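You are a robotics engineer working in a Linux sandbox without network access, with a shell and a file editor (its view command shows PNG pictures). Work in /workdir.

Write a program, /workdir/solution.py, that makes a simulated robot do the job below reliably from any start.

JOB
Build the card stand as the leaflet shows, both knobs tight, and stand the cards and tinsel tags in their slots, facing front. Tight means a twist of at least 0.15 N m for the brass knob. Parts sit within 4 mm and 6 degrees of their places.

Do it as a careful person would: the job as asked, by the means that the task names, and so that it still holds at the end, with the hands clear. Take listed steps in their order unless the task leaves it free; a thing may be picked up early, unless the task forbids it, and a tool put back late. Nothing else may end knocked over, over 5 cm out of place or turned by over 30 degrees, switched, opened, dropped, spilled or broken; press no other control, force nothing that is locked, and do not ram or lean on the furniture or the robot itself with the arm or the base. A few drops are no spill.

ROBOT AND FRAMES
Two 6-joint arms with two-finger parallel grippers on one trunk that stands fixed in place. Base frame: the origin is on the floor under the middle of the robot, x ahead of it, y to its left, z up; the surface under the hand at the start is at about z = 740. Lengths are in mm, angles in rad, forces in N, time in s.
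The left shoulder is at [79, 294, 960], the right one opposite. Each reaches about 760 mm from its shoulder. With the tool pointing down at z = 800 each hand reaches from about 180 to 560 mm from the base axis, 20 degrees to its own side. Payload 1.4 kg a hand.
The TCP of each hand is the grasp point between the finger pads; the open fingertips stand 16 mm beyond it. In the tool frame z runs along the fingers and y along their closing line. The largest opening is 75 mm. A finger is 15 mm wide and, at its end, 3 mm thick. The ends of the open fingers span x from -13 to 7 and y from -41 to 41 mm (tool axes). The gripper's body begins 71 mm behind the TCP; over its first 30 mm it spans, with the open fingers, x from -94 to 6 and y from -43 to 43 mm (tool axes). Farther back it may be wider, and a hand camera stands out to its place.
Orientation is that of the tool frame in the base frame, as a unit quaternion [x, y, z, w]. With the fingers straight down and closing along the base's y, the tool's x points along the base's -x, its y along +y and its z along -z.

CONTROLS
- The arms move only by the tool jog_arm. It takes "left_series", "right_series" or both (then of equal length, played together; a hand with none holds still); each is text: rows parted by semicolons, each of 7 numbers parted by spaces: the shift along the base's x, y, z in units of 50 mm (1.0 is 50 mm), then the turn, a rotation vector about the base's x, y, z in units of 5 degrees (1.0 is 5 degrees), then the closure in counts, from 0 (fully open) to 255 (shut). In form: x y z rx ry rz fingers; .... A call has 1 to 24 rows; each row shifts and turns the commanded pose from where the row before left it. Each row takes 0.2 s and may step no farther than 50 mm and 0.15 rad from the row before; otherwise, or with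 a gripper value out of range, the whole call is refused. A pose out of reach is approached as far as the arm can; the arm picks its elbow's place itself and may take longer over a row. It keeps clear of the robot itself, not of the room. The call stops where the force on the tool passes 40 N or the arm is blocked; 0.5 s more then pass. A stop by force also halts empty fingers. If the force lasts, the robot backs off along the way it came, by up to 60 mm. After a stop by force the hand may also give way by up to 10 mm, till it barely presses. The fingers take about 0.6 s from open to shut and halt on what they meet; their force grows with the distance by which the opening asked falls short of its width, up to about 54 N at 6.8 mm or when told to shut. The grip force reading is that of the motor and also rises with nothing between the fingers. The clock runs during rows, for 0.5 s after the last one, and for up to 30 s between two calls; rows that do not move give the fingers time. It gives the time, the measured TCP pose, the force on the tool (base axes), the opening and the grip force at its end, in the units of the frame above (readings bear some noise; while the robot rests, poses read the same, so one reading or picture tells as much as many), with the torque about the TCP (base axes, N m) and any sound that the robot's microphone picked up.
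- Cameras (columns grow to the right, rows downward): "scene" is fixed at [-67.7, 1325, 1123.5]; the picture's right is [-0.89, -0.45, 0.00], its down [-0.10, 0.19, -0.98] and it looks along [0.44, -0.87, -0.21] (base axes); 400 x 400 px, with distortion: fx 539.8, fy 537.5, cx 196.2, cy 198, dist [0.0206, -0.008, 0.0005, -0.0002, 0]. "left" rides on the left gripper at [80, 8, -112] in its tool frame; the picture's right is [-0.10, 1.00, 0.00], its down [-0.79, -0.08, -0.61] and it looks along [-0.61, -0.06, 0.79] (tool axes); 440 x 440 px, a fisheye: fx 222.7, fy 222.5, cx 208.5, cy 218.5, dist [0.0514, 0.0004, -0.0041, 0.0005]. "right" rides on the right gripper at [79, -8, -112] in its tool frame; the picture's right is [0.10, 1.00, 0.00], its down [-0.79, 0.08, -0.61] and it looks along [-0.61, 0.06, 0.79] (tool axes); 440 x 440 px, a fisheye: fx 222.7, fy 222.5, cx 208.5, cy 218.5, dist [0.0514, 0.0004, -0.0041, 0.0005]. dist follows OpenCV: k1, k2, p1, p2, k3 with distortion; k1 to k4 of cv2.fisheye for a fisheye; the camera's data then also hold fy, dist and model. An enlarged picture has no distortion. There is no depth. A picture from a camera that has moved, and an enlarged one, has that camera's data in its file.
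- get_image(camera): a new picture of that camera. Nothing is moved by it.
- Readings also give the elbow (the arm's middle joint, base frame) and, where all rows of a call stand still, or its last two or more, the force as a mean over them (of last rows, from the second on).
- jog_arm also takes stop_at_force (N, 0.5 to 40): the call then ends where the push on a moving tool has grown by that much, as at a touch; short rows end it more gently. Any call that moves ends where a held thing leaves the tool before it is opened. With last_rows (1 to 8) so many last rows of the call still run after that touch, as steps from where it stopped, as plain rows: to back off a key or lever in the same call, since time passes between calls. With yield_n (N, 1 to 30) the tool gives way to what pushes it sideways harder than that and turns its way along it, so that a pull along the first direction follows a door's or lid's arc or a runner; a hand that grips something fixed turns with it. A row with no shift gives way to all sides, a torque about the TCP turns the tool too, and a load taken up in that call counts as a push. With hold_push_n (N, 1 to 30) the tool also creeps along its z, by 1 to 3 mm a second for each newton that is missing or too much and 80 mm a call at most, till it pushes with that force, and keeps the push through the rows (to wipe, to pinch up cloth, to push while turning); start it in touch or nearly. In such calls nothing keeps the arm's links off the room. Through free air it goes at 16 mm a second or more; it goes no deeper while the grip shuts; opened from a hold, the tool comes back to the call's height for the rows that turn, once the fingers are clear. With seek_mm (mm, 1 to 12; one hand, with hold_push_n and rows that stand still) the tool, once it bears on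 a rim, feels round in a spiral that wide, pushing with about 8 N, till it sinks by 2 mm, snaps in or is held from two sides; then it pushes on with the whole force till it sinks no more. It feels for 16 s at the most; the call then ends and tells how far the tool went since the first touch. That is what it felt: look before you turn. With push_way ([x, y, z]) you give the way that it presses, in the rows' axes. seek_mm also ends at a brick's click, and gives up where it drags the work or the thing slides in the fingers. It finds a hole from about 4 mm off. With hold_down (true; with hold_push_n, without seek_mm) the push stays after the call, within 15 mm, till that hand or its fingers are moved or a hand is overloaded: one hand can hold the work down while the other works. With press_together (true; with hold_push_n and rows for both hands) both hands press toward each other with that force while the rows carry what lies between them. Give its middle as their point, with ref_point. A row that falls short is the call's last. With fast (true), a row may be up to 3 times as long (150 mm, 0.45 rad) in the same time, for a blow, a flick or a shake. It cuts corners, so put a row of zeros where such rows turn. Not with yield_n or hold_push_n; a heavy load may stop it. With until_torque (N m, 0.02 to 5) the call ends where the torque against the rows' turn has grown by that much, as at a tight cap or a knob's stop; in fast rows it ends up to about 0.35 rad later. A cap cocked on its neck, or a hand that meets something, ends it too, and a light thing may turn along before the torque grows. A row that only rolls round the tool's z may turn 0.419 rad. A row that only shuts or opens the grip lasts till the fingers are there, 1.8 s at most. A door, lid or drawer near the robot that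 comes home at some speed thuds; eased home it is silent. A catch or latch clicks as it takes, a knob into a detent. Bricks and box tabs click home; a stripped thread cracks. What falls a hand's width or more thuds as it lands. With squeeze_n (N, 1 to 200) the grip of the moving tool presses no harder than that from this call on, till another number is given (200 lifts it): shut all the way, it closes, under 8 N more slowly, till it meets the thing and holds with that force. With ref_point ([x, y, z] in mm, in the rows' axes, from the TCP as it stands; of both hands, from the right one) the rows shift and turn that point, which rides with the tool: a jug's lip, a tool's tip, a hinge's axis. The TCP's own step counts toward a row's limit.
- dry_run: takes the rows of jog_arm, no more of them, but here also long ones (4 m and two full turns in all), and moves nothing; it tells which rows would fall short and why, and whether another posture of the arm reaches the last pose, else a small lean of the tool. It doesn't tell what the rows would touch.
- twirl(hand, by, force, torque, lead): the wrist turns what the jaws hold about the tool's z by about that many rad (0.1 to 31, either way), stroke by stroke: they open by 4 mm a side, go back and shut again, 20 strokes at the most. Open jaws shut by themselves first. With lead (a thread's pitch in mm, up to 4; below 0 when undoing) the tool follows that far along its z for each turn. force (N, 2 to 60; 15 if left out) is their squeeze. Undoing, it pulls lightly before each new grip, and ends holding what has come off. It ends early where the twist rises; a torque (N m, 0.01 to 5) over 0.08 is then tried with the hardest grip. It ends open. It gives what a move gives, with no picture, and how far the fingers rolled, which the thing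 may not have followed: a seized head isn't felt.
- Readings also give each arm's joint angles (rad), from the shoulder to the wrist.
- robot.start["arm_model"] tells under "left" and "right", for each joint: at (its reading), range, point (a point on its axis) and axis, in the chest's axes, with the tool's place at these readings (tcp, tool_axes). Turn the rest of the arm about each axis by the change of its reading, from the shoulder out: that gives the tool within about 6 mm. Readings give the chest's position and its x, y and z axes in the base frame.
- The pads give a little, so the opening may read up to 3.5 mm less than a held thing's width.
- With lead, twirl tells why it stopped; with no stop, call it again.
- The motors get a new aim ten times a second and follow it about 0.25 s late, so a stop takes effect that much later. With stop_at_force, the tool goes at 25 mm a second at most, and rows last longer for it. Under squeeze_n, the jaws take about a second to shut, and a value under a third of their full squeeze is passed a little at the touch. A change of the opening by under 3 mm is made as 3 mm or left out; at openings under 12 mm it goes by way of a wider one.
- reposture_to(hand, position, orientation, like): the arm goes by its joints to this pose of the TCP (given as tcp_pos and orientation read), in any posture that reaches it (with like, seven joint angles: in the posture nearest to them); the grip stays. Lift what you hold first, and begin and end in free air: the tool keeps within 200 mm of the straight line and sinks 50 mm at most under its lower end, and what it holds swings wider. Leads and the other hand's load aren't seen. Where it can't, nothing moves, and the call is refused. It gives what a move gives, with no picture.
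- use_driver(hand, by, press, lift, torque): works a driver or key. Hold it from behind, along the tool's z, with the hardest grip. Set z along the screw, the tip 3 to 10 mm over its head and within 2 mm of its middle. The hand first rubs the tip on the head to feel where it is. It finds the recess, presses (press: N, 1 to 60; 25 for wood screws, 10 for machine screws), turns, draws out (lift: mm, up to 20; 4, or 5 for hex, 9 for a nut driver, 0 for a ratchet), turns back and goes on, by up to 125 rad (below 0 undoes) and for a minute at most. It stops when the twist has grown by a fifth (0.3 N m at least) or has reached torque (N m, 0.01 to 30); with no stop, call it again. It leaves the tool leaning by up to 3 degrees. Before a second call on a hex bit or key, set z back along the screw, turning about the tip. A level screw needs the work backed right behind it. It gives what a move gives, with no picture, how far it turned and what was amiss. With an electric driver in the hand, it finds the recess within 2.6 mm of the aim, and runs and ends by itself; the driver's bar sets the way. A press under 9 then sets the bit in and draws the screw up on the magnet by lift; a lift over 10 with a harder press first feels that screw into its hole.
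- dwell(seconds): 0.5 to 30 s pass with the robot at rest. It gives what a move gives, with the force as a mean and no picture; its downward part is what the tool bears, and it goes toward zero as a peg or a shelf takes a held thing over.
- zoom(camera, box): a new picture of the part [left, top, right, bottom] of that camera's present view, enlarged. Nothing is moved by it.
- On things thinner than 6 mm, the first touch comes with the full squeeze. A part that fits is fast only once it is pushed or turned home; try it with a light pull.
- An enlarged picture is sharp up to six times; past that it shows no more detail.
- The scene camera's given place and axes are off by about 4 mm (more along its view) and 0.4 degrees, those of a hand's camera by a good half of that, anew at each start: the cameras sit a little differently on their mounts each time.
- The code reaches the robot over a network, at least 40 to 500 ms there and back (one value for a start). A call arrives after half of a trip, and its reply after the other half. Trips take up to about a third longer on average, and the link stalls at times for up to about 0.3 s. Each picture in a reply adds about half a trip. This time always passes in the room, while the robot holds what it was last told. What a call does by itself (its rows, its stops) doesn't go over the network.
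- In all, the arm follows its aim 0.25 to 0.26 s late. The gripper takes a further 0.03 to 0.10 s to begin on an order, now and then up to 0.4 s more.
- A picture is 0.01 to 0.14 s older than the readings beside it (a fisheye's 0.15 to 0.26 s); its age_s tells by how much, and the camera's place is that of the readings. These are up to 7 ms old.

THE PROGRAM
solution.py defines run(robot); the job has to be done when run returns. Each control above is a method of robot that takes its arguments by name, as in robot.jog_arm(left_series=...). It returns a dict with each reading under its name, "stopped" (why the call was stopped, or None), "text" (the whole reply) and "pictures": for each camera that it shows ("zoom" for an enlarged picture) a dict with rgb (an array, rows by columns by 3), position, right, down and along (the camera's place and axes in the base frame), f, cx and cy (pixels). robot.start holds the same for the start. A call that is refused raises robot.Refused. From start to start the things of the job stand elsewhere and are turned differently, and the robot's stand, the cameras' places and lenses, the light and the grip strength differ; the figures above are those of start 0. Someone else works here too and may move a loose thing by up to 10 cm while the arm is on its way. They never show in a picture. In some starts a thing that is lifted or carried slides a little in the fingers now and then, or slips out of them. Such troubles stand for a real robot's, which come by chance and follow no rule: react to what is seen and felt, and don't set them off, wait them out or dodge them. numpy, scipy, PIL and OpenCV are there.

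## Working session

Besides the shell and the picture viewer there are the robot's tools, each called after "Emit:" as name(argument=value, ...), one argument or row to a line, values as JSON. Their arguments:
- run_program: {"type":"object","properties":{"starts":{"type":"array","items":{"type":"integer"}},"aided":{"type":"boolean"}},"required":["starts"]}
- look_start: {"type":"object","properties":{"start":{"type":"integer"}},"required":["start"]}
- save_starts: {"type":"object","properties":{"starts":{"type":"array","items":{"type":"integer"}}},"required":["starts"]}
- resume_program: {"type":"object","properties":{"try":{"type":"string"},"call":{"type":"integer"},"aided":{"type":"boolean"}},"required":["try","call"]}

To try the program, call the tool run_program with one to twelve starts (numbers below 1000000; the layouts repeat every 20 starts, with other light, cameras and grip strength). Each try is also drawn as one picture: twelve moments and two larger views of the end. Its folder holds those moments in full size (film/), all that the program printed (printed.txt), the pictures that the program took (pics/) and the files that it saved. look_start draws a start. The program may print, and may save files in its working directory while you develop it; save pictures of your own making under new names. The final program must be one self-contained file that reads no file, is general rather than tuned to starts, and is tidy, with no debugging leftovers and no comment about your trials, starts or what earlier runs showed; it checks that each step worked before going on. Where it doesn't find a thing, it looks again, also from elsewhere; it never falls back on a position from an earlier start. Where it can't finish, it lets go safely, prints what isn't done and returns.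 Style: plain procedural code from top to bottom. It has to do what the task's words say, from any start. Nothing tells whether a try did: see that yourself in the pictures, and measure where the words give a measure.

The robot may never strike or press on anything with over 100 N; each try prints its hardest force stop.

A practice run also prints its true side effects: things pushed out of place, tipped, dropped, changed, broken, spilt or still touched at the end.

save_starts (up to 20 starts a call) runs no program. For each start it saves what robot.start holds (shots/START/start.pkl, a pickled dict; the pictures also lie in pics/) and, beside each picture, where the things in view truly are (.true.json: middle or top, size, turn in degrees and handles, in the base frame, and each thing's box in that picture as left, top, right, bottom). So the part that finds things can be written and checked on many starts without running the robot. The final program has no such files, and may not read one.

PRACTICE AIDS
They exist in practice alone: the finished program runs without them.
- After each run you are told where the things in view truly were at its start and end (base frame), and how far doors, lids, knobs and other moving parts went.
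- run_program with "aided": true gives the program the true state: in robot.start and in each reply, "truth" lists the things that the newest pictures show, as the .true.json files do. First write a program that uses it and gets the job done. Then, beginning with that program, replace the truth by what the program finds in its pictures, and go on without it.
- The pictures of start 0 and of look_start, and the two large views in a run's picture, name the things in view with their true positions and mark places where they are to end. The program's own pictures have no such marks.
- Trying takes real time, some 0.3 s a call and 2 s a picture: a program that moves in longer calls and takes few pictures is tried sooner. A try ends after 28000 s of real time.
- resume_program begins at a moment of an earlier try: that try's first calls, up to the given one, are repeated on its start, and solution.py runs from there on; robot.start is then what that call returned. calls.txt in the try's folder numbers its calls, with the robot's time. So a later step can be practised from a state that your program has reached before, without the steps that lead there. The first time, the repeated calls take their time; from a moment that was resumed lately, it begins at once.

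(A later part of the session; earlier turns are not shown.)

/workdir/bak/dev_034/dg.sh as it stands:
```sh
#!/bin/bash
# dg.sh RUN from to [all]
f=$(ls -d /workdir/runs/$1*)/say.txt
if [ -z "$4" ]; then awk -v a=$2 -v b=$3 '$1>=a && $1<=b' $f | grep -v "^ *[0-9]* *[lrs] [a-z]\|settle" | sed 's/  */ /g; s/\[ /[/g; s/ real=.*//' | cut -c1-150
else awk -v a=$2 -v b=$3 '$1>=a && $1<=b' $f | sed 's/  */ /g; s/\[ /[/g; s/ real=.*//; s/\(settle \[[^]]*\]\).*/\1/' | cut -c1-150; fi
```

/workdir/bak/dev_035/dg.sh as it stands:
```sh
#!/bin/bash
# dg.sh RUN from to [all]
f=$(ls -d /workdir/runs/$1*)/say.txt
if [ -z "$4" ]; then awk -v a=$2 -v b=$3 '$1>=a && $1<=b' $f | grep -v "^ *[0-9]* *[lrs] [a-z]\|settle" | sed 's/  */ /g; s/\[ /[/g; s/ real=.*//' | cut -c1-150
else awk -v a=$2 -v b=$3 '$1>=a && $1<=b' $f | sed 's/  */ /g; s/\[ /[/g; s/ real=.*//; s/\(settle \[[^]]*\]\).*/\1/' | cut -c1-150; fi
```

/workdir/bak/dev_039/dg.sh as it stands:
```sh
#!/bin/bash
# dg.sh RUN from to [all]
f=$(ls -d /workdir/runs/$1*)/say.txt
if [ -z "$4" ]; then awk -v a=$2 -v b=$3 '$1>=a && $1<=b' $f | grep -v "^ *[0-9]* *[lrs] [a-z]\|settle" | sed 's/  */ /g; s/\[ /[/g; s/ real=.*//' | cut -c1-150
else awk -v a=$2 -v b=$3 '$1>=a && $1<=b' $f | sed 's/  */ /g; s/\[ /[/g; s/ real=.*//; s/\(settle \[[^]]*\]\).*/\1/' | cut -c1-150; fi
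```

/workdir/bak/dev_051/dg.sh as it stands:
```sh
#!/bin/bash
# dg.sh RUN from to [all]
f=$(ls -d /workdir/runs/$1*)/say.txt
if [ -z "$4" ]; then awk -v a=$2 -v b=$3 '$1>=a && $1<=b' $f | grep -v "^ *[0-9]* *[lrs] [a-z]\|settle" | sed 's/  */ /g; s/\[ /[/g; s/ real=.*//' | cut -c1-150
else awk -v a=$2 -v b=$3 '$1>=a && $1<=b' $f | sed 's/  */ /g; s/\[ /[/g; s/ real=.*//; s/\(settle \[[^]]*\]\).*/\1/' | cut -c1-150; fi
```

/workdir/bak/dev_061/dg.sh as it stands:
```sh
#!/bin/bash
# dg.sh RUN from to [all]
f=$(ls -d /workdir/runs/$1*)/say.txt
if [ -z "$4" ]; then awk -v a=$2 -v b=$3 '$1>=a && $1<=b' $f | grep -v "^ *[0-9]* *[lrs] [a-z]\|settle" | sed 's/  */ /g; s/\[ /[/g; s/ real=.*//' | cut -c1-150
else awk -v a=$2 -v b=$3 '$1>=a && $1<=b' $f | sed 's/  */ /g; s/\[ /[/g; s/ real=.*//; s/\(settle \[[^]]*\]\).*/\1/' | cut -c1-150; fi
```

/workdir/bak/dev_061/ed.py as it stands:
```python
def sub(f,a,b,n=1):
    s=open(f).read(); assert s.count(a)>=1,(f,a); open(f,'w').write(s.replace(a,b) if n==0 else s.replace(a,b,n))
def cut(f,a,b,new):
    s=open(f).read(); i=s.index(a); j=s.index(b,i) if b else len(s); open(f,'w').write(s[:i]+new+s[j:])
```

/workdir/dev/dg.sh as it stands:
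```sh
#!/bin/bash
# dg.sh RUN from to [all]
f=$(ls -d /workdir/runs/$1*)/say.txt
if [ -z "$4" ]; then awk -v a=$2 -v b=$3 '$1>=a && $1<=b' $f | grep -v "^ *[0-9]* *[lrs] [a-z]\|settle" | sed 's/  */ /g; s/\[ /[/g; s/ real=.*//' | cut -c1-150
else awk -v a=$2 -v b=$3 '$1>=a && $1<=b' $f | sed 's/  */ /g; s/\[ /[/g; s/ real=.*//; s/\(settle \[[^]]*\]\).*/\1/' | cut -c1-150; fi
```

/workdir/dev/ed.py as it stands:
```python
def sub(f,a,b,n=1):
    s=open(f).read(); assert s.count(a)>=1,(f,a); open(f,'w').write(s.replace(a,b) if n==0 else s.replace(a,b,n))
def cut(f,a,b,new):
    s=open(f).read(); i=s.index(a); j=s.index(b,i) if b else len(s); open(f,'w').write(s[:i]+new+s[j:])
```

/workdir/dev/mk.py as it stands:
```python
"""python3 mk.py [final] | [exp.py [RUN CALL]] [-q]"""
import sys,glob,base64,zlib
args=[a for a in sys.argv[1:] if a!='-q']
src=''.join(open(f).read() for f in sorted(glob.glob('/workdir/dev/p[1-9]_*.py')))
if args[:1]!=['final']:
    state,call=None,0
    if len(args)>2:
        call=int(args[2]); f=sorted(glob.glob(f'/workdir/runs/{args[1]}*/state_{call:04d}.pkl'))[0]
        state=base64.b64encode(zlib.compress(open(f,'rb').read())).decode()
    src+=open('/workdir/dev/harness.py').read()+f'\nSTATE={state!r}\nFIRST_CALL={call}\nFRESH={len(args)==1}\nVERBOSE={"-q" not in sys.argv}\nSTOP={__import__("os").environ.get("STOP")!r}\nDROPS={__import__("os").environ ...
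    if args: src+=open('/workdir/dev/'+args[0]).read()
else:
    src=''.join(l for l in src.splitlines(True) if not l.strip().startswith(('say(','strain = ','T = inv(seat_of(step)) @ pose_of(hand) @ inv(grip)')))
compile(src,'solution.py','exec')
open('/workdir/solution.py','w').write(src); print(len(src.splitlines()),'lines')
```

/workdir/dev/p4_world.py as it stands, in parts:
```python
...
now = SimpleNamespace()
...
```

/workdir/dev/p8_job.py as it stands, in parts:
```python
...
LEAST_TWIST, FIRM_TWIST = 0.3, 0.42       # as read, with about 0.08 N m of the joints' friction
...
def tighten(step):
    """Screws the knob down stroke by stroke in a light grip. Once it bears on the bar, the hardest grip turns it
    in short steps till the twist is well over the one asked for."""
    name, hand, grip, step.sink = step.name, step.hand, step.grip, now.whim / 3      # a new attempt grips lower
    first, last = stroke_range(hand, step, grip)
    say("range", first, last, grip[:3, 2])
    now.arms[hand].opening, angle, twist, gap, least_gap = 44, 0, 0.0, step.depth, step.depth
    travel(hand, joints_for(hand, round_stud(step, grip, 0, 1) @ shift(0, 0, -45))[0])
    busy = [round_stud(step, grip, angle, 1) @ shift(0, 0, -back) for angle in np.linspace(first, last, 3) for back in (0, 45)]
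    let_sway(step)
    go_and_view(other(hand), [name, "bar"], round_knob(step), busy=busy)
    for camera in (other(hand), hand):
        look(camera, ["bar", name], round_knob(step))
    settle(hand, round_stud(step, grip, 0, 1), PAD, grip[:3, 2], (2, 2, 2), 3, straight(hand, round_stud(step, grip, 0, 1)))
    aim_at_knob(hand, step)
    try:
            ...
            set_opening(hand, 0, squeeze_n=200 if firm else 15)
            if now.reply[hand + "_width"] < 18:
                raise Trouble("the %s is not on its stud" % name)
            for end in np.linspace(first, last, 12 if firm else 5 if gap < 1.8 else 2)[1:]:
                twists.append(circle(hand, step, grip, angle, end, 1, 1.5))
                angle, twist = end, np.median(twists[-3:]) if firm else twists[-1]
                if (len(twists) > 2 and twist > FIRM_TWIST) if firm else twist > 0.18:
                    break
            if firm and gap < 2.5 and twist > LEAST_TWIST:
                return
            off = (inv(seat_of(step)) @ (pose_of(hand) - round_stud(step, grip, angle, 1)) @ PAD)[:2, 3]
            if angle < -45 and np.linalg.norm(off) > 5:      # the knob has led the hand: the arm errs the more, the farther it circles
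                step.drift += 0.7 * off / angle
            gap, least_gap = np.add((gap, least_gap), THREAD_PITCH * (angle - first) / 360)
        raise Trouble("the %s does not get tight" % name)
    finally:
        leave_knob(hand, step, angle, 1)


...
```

```bash
cd /workdir/dev; ./dg.sh 061_start163 660 1010 | grep -v "circle 25" | cut -c1-100 | awk 'NR<=200' | grep -v "gap r" | head -130
```

```text
 660 circle -70 [-0.7 0.4 1.6] ang -69.5 j6 0.07 0.07 24.3 
 665 circle -70 [-1.5 0.6 -0.4] ang -69.6 j6 0.03 0.05 24.4 
 668 gap l [-1.2 -0. 5.8] -0.4 ['m1.00 w16', 'm0.76 w46'] [5.8]
 672 circle -70 [-0.1 0.5 -1.1] ang -70.0 j6 0.01 0.04 24.4 
 677 circle -70 [-1.3 0.5 -0. ] ang -69.6 j6 0.04 0.01 24.4 
 684 circle -70 [-0.7 -0.1 1. ] ang -69.6 j6 0.06 0.05 24.3 
 687 gap l [-1.7 1. 5.5] -0.4 ['m1.00 w16', 'm0.78 w46'] [5.]
 691 circle -70 [-1.2 0.5 -0.4] ang -69.8 j6 0.02 0.05 24.6 
 696 circle -70 [-1.2 0.6 1.2] ang -69.6 j6 0.05 0.05 24.6 
 701 circle -70 [-0.8 -0.1 0.4] ang -69.7 j6 0.05 0.05 24.6 
 704 gap l [-1.7 -1.4 4.5] -0.4 ['m0.94 w16', 'm0.80 w46'] [4.9]
 709 circle -70 [-1. 0.1 -0.9] ang -69.9 j6 0.02 0.07 24.6 
 716 circle -70 [-0.3 -0.2 0.3] ang -69.9 j6 0.04 0.07 24.4 
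 721 circle -70 [-0. -0. 1.7] ang -69.7 j6 0.06 0.07 24.4 
 724 gap l [-0.9 3.3 1.7] -0.4 ['m0.99 w18', 'm0.87 w39'] [0.3]
 728 circle -70 [-0.6 -0.5 0.3] ang -69.7 j6 0.05 0.08 24.1 
 733 circle -70 [-3.2 0.6 -0.9] ang -69.1 j6 0.07 0.06 24.4 
 738 circle -70 [-2.2 0.6 1.6] ang -69.6 j6 0.04 0.08 24.4 
 741 gap l [0.1 0.9 3.9] -0.4 ['m1.00 w16', 'm0.74 w46'] [3.5]
 745 circle -70 [-2. 0.5 0.3] ang -69.3 j6 0.07 0.06 24.4 
 750 circle -70 [-1.9 -0.8 0.8] ang -69.1 j6 0.12 0.15 24.4 
 757 circle -70 [-1.7 -0.8 -0.9] ang -69.3 j6 0.10 0.16 24.3 
 760 gap l [0.8 -3.1 1.8] -0.4 ['m0.96 w16', 'm0.78 w46'] [3.2]
 764 circle -70 [-0.1 -1. 3.4] ang -69.0 j6 0.15 0.12 24.1 
 770 circle -70 [-0.6 -0.3 -1.1] ang -69.3 j6 0.09 0.27 24.4 
 773 gap l [0.4 -1.2 2.8] -0.4 ['m1.00 w16', 'm0.75 w46'] [3.3]
 778 circle 16 [-2.3 2.3 1. ] ang 18.8 j6 0.21 0.52 24.0 
 779 circle 8 [-1.7 2.6 0.3] ang 10.1 j6 0.20 0.4 24.1 
 780 circle -1 [-1.1 2.4 0.3] ang 1.3 j6 0.18 0.36 23.8 
 781 circle -10 [-0.7 2.3 0.6] ang -7.1 j6 0.20 0.37 23.6 
 782 circle -18 [-1.8 2.1 0.6] ang -13.5 j6 0.39 0.9 24.0 
 783 circle -27 [-1.3 1.3 0.3] ang -24.3 j6 0.21 0.51 23.8 
 786 gap l [0.5 -1.8 2.4] -0.4 ['m0.96 w17', 'm0.76 w46'] [3.2]
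 790 circle 16 [-2.2 2.4 1. ] ang 18.6 j6 0.19 0.54 24.0 
 791 circle 8 [-2. 2.4 0.7] ang 10.0 j6 0.19 0.43 24.1 
 792 circle -1 [-1.4 2.3 0.5] ang 0.9 j6 0.14 0.36 23.8 
 795 gap l [0.4 -0.6 2.9] -0.4 ['m0.96 w16', 'm0.75 w46'] [3.2]
 799 circle 16 [-2.1 1.6 -0.5] ang 18.6 j6 0.21 0.5 24.0 
 800 circle 8 [-1.7 2.3 -0.4] ang 10.3 j6 0.22 0.49 24.1 
 801 circle -1 [-1.2 2.9 -1. ] ang 1.3 j6 0.18 0.36 23.8 
 804 gap l [0.5 -1.7 2.4] -0.4 ['m0.98 w16', 'm0.75 w46'] [3.2]
 810 circle 16 [-1.6 1.9 -1.2] ang 17.8 j6 0.12 0.19 23.8 
 811 circle 8 [-1. 1.7 -1.3] ang 9.5 j6 0.13 0.26 23.8 
 812 circle -1 [-2. 1.2 -1.4] ang 1.0 j6 0.14 0.29 23.8 
 813 circle -10 [-2.5 0.7 -1.3] ang -7.5 j6 0.15 0.32 23.8 
 814 circle -18 [-2.4 0.6 -1.2] ang -16.3 j6 0.15 0.37 23.8 
 815 circle -27 [-2. 0.3 -1.6] ang -25.0 j6 0.14 0.41 23.8 
 816 circle -35 [-2.6 0.5 -1.5] ang -33.7 j6 0.14 0.37 23.8 
 817 circle -44 [-2.1 0.5 -1.2] ang -42.6 j6 0.12 0.47 23.8 
 818 circle -53 [-1.8 0.1 -0.8] ang -50.8 j6 0.16 0.42 23.8 
 819 circle -61 [-1.1 -0.1 -0.8] ang -59.6 j6 0.16 0.41 23.8 
 820 circle -70 [-1.7 -0.2 -0.8] ang -68.1 j6 0.20 0.53 23.8 
 823 gap l [0.3 -0.5 3. ] -0.4 ['m1.00 w16', 'm0.74 w46'] [3.2]
 829 circle 16 [-1.4 3.2 1.1] ang 19.1 j6 0.22 0.51 23.8 
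 830 circle 8 [-1. 2.3 1.5] ang 10.2 j6 0.20 0.48 24.1 
 831 circle -1 [-0.4 2.5 1.3] ang 1.4 j6 0.18 0.4 23.8 
 834 gap l [0.1 1.1 3.6] -0.4 ['m0.96 w16', 'm0.73 w46'] [3.2]
 839 circle 16 [-4.7 1.1 -1.6] ang 19.0 j6 0.25 0.63 24.0 
 840 circle 8 [-3.9 -0.4 -1.7] ang 10.8 j6 0.29 0.75 24.4 
 841 circle -1 [-4.3 -0.6 -0.9] ang 1.4 j6 0.22 0.57 24.3 
 844 gap l [0.1 -0. 3.2] -0.4 ['m1.00 w17', 'm0.75 w46'] [3.2]
 850 circle 16 [-3.3 -0.4 -2.4] ang 18.6 j6 0.22 0.58 24.0 
 851 circle 8 [-3.1 -1. -2.2] ang 11.0 j6 0.32 0.8 24.3 
 852 circle -1 [-3.3 -1.1 -1.4] ang 1.6 j6 0.24 0.56 24.1 
 855 gap l [-0.1 1.1 3.7] -0.4 ['m1.00 w16', 'm0.73 w46'] [3.2]
 859 circle 16 [-0.1 3.6 1.8] ang 18.8 j6 0.20 0.44 23.7 
 860 circle 8 [-1.7 3. 1.5] ang 10.9 j6 0.26 0.57 23.8 
 861 circle -1 [-1.3 2.7 1.6] ang 1.7 j6 0.20 0.45 24.1 
 864 gap l [-0.1 0.6 3.5] -0.4 ['m1.00 w17', 'm0.75 w46'] [3.2]
 868 circle 16 [-1.6 2.1 0.6] ang 18.9 j6 0.23 0.54 23.8 
 869 circle 8 [-2.3 2.7 1.2] ang 10.4 j6 0.23 0.57 23.8 
 870 circle -1 [-1.8 1.9 0.6] ang 1.4 j6 0.20 0.43 24.1 
 873 gap l [-0. 0.2 3.3] -0.4 ['m1.00 w18', 'm0.78 w44'] [3.2]
 879 circle 16 [-1.7 2.4 -1.3] ang 18.2 j6 0.17 0.45 23.7 
 880 circle 8 [-2. 1.5 -1.4] ang 10.3 j6 0.24 0.57 23.8 
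 881 circle -1 [-2.2 1.8 -0.6] ang 1.7 j6 0.22 0.51 24.1 
 884 gap l [0.4 -1.6 2.5] -0.4 ['m1.00 w15', 'm0.76 w44'] [3.2]
 888 circle 16 [-1.9 0.7 1.4] ang 18.7 j6 0.23 0.59 23.8 
 889 circle 8 [-1.3 2. 1.1] ang 10.1 j6 0.19 0.5 23.8 
 890 circle -1 [-1.3 1.9 1. ] ang 1.8 j6 0.22 0.49 24.1 
 893 gap l [0.3 -1.4 2.6] -0.4 ['m1.00 w17', 'm0.78 w44'] [3.2]
 897 circle 16 [-0.8 3.2 -0.4] ang 18.7 j6 0.20 0.52 23.7 
 898 circle 8 [-1.5 2.1 -0.4] ang 10.5 j6 0.24 0.53 23.8 
 899 circle -1 [-1.6 1.3 -0.5] ang 2.2 j6 0.26 0.57 24.1 
 902 gap l [0. 0.5 3.4] -0.4 ['m1.00 w14', 'm0.77 w43'] [3.2]
 907 circle 16 [-0.7 2.2 0.9] ang 18.8 j6 0.22 0.47 23.8 
 908 circle 8 [-2. 2.9 1.2] ang 10.6 j6 0.24 0.56 23.8 
 909 circle -1 [-1.8 2.1 1.3] ang 1.5 j6 0.20 0.47 24.1 
 912 gap l [0. -0.1 3.1] -0.4 ['m1.00 w17', 'm0.78 w43'] [3.2]
 916 circle 16 [-2.1 0.9 2. ] ang 18.6 j6 0.21 0.49 23.8 
 917 circle 8 [-1.3 1.8 1.9] ang 10.2 j6 0.22 0.51 23.8 
 918 circle -1 [-1.2 2. 1.7] ang 1.4 j6 0.20 0.44 24.1 
 921 gap l [0.1 0.1 3.3] -0.4 ['m1.00 w17', 'm0.77 w44'] [3.2]
 927 circle 16 [-5.5 1. -2.4] ang 18.3 j6 0.16 0.51 24.1 
 928 circle 8 [-4.7 -0.2 -1.8] ang 10.4 j6 0.24 0.61 24.0 
 929 circle -1 [-3.6 0.5 -1.7] ang 2.0 j6 0.24 0.55 24.1 
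 932 gap l [0. 0.2 3.3] -0.4 ['m1.00 w18', 'm0.78 w43'] [3.2]
 938 circle 16 [-1.4 2.5 5.5] ang 19.1 j6 0.23 0.58 23.8 
 939 circle 8 [-1.3 4. 5.2] ang 10.4 j6 0.20 0.52 23.7 
 940 circle -1 [0.1 4.3 5.6] ang 1.4 j6 0.15 0.35 23.8 
 943 gap l [0.1 -0.9 2.8] -0.4 ['m1.00 w17', 'm0.78 w44'] [3.2]
 948 circle 16 [-1. 2.7 2.1] ang 18.8 j6 0.21 0.44 23.8 
 949 circle 8 [-1.3 3.1 2.3] ang 10.3 j6 0.22 0.56 23.8 
 950 circle -1 [-0.8 3.4 2. ] ang 1.5 j6 0.18 0.44 24.0 
 953 gap l [-0.1 0.3 3.3] -0.4 ['m1.00 w17', 'm0.77 w44'] [3.2]
 957 circle 16 [-1.3 2.4 -0.8] ang 19.0 j6 0.24 0.52 23.8 
 958 circle 8 [-2.7 1.9 -0.7] ang 10.6 j6 0.24 0.6 23.8 
 959 circle -1 [-2.6 1.3 -0.7] ang 1.8 j6 0.23 0.62 24.1 
 962 gap l [0.3 -1.5 2.6] -0.4 ['m1.00 w18', 'm0.80 w43'] [3.3]
 966 circle 16 [-0.9 2.2 2.4] ang 18.8 j6 0.22 0.48 23.8 
 967 circle 8 [-1.5 3.1 2.8] ang 10.5 j6 0.23 0.59 23.8 
 968 circle -1 [-0.3 4.2 2.7] ang 1.8 j6 0.21 0.45 24.0 
 971 circle 0 [1. 5.6 6.4] ang 0.5 j6 0.00 0.06 43.9 
 972 TROUBLE knob 1 the knob 1 does not get tight
 972 refind base
 974 refind knob 1
 976 == do_step knob 1 t=2235
 976 == tighten knob 1 t=2235
 976 range 25 -70 [0.5 0.5 -0.7]
 982 aim 0.9284590646059356 [-0.2 0.9]
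 985 gap l [1. 2. 1.1] -0.4 ['m1.00 w16', 'm0.94 w38'] [0.3]
 991 circle 1 [-2.1 -1.3 1.2] ang 2.0 j6 0.09 0.24 24.8 
 994 gap l [0.9 2.1 0.9] -0.4 ['m0.95 w18', 'm0.94 w38'] [0.1]
 998 circle 16 [-2.4 -1.3 -0.8] ang 18.4 j6 0.20 0.48 24.0 
 999 circle 8 [-2.4 -2. -0.2] ang 11.8 j6 0.41 0.97 24.3 
1000 circle -1 [-3.4 -2.3 1. ] ang 1.3 j6 0.21 0.5 24.1 
1003 circle 0 [0.9 1.2 8.4] ang 0.1 j6 -0.01 0.02 44.2 
1004 slide rack [array([235. , -283.1])]
1006 close look 0.8991228090236316 [-1.0 -1.8 0.4 | 0.3 -0.0 -0.1]
```

```bash
cd /workdir/dev; ./dg.sh 061_start161 1180 1210 all | head -50; ./dg.sh 061_start167 1076 1100 all | head -40
```

```text
1181 close look 0.8932715667377389 [-0.8 0.5 0.7 | -0.1 0.2 0.0]
1182 settle [0.7 0.7 0.5 | 0.2 -0.2 -0.1]
1183 settle [-1.2 0.5 0.2 | -0.1 -0.2 0.1]
1184 settle [0.8 0.0 -0.2 | -0.2 -0.1 -0.0]
1187 short {'right': array([1. , -4.2, 6.2])} 69.9 [-1.9, -0.7, -6.9]
1188 short {'right': array([2.5, -3.5, 2.5])} 69.9 [1.4, 0.2, -9.0]
1189 short {'right': array([3.9, -2.9, -0. ])} 69.9 [1.8, -0.2, -10.3]
1190 STOPPED stopped in row 23 (right hand): the held thing left the tool; the commanded pose is now the measured one
1193 TROUBLE rack the rack does not slide
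1193 refind base
1195 r base m0.79 w209.4 c0.55 [0.9 0.1 0.1 | 0.0 -0.1 0.3] 
1195 refind rack
1197 r base m0.86 w179.7 c0.60 [0.2 -0.3 -0.0 | -0.0 -0.1 0.1] 
1197 r rack m0.96 w48.7 c0.92 [-23.5 -2.7 -1.5 | 0.3 -0.1 1.1] 
1197 slide rack [array([308.4, -437.5]), array([390.6, -433.4])]
1199 close look 0.8621252026347708 [-0.4 1.7 0.3 | 0.0 0.1 -0.0]
1200 settle [-1.7 6.7 -2.5 | -1.8 -0.3 0.4]
1201 settle [-1.0 1.4 -0.7 | -0.1 -0.0 0.2]
1202 settle [-0.3 0.1 1.3 | 0.0 -0.1 0.1]
1205 short {'right': array([1. , -2.8, 8.3])} 69.9 [-0.3, 1.4, -6.7]
1206 short {'right': array([3.5, -2.8, 5.2])} 69.9 [1.4, 0.8, -9.9]
1207 short {'right': array([6.7, -2.4, 0.6])} 69.9 [0.1, 0.9, -10.0]
1208 short {'right': array([5.4, -1.8, 0.4])} 69.9 [3.4, -0.4, -8.3]
1209 short {'right': array([2.8, 0.2, 4.2])} 69.9 [-5.6, 0.5, -7.2]
1210 short {'right': array([-0.4, 0.9, 3. ])} 69.9 [-3.8, 1.1, -7.6]
1076 close look 0.9060801943148707 [1.1 0.7 0.6 | -0.1 0.0 0.1]
1077 settle [-0.9 -0.5 0.3 | -0.8 -0.1 -0.0]
1078 settle [-0.2 -0.5 0.1 | -0.2 -0.0 0.0]
1081 short {'right': array([1.2, -2.9, 6.4])} 70.1 [-0.3, -0.9, -8.4]
1082 short {'right': array([4.8, -2.7, 1. ])} 70.1 [2.4, 0.9, -9.1]
1083 short {'right': array([4.1, -2.4, 0.1])} 70.1 [1.0, 0.1, -10.2]
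1084 STOPPED stopped in row 21 (right hand): the held thing left the tool; the commanded pose is now the measured one
1087 TROUBLE rack the rack does not slide
1087 refind base
1089 r base m0.77 w222.1 c0.50 [0.4 2.7 -1.6 | -0.3 -0.2 0.2] 
1089 refind rack
1091 r base m0.83 w211.0 c0.50 [0.6 -1.2 -0.8 | -0.1 0.0 -0.3] 
1091 r rack m0.54 w42.8 c0.82 [3.0 -0.4 1.5 | -0.1 0.4 -0.7] 
1091 slide rack [array([318.2, -394. ]), array([360.2, -391.2])]
1093 close look 0.9058352209633158 [0.8 0.1 0.2 | -0.2 0.0 0.2]
1094 settle [-1.5 0.5 0.3 | 0.2 -0.1 -0.0]
1095 settle [0.1 -0.2 0.2 | 0.1 -0.1 -0.1]
1098 short {'right': array([-0.1, -1.3, 9.6])} 70.1 [1.9, -1.1, -6.8]
1099 short {'right': array([6.2, -2.7, 4. ])} 70.1 [2.0, -0.1, -9.3]
1100 short {'right': array([7.2, -2.2, 1.5])} 70.1 [1.0, 0.2, -9.1]
```

```bash
cd /workdir/dev; cat > /tmp/e.py <<'EOF'
from ed import sub
sub('p8_job.py', """    now.arms[hand].opening, angle, twist, gap, least_gap = 44, 0, 0.0, step.depth, step.depth
""", """    now.arms[hand].opening, angle, twist, gap, least_gap, stalls = 44, 0, 0.0, step.depth, step.depth, 0
""")
sub('p8_job.py', """            if firm and gap < 2.5 and twist > LEAST_TWIST:
                return
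""", """            stalls = stalls + 1 if firm and twist > LEAST_TWIST else 0
            if stalls and gap < 2.5:
                return
            if stalls > 3:                   # it turns no farther, yet is not seen to be down
                break
""")
EOF
cp /tmp/e.py ./_e.py; python3 _e.py; rm _e.py; grep -n "stalls" p8_job.py; python3 mk.py; mkdir -p /workdir/bak/dev_063; cp p[1-9]_*.py harness.py /workdir/bak/dev_063/; df -h /workdir | tail -1; du -sh /workdir/runs
```

```text
544:    now.arms[hand].opening, angle, twist, gap, least_gap, stalls = 44, 0, 0.0, step.depth, step.depth, 0
572:            stalls = stalls + 1 if firm and twist > LEAST_TWIST else 0
573:            if stalls and gap < 2.5:
575:            if stalls > 3:                   # it turns no farther, yet is not seen to be down
2634 lines
/dev/vda        252G   17G   66G  20% /
15G	/workdir/runs
```

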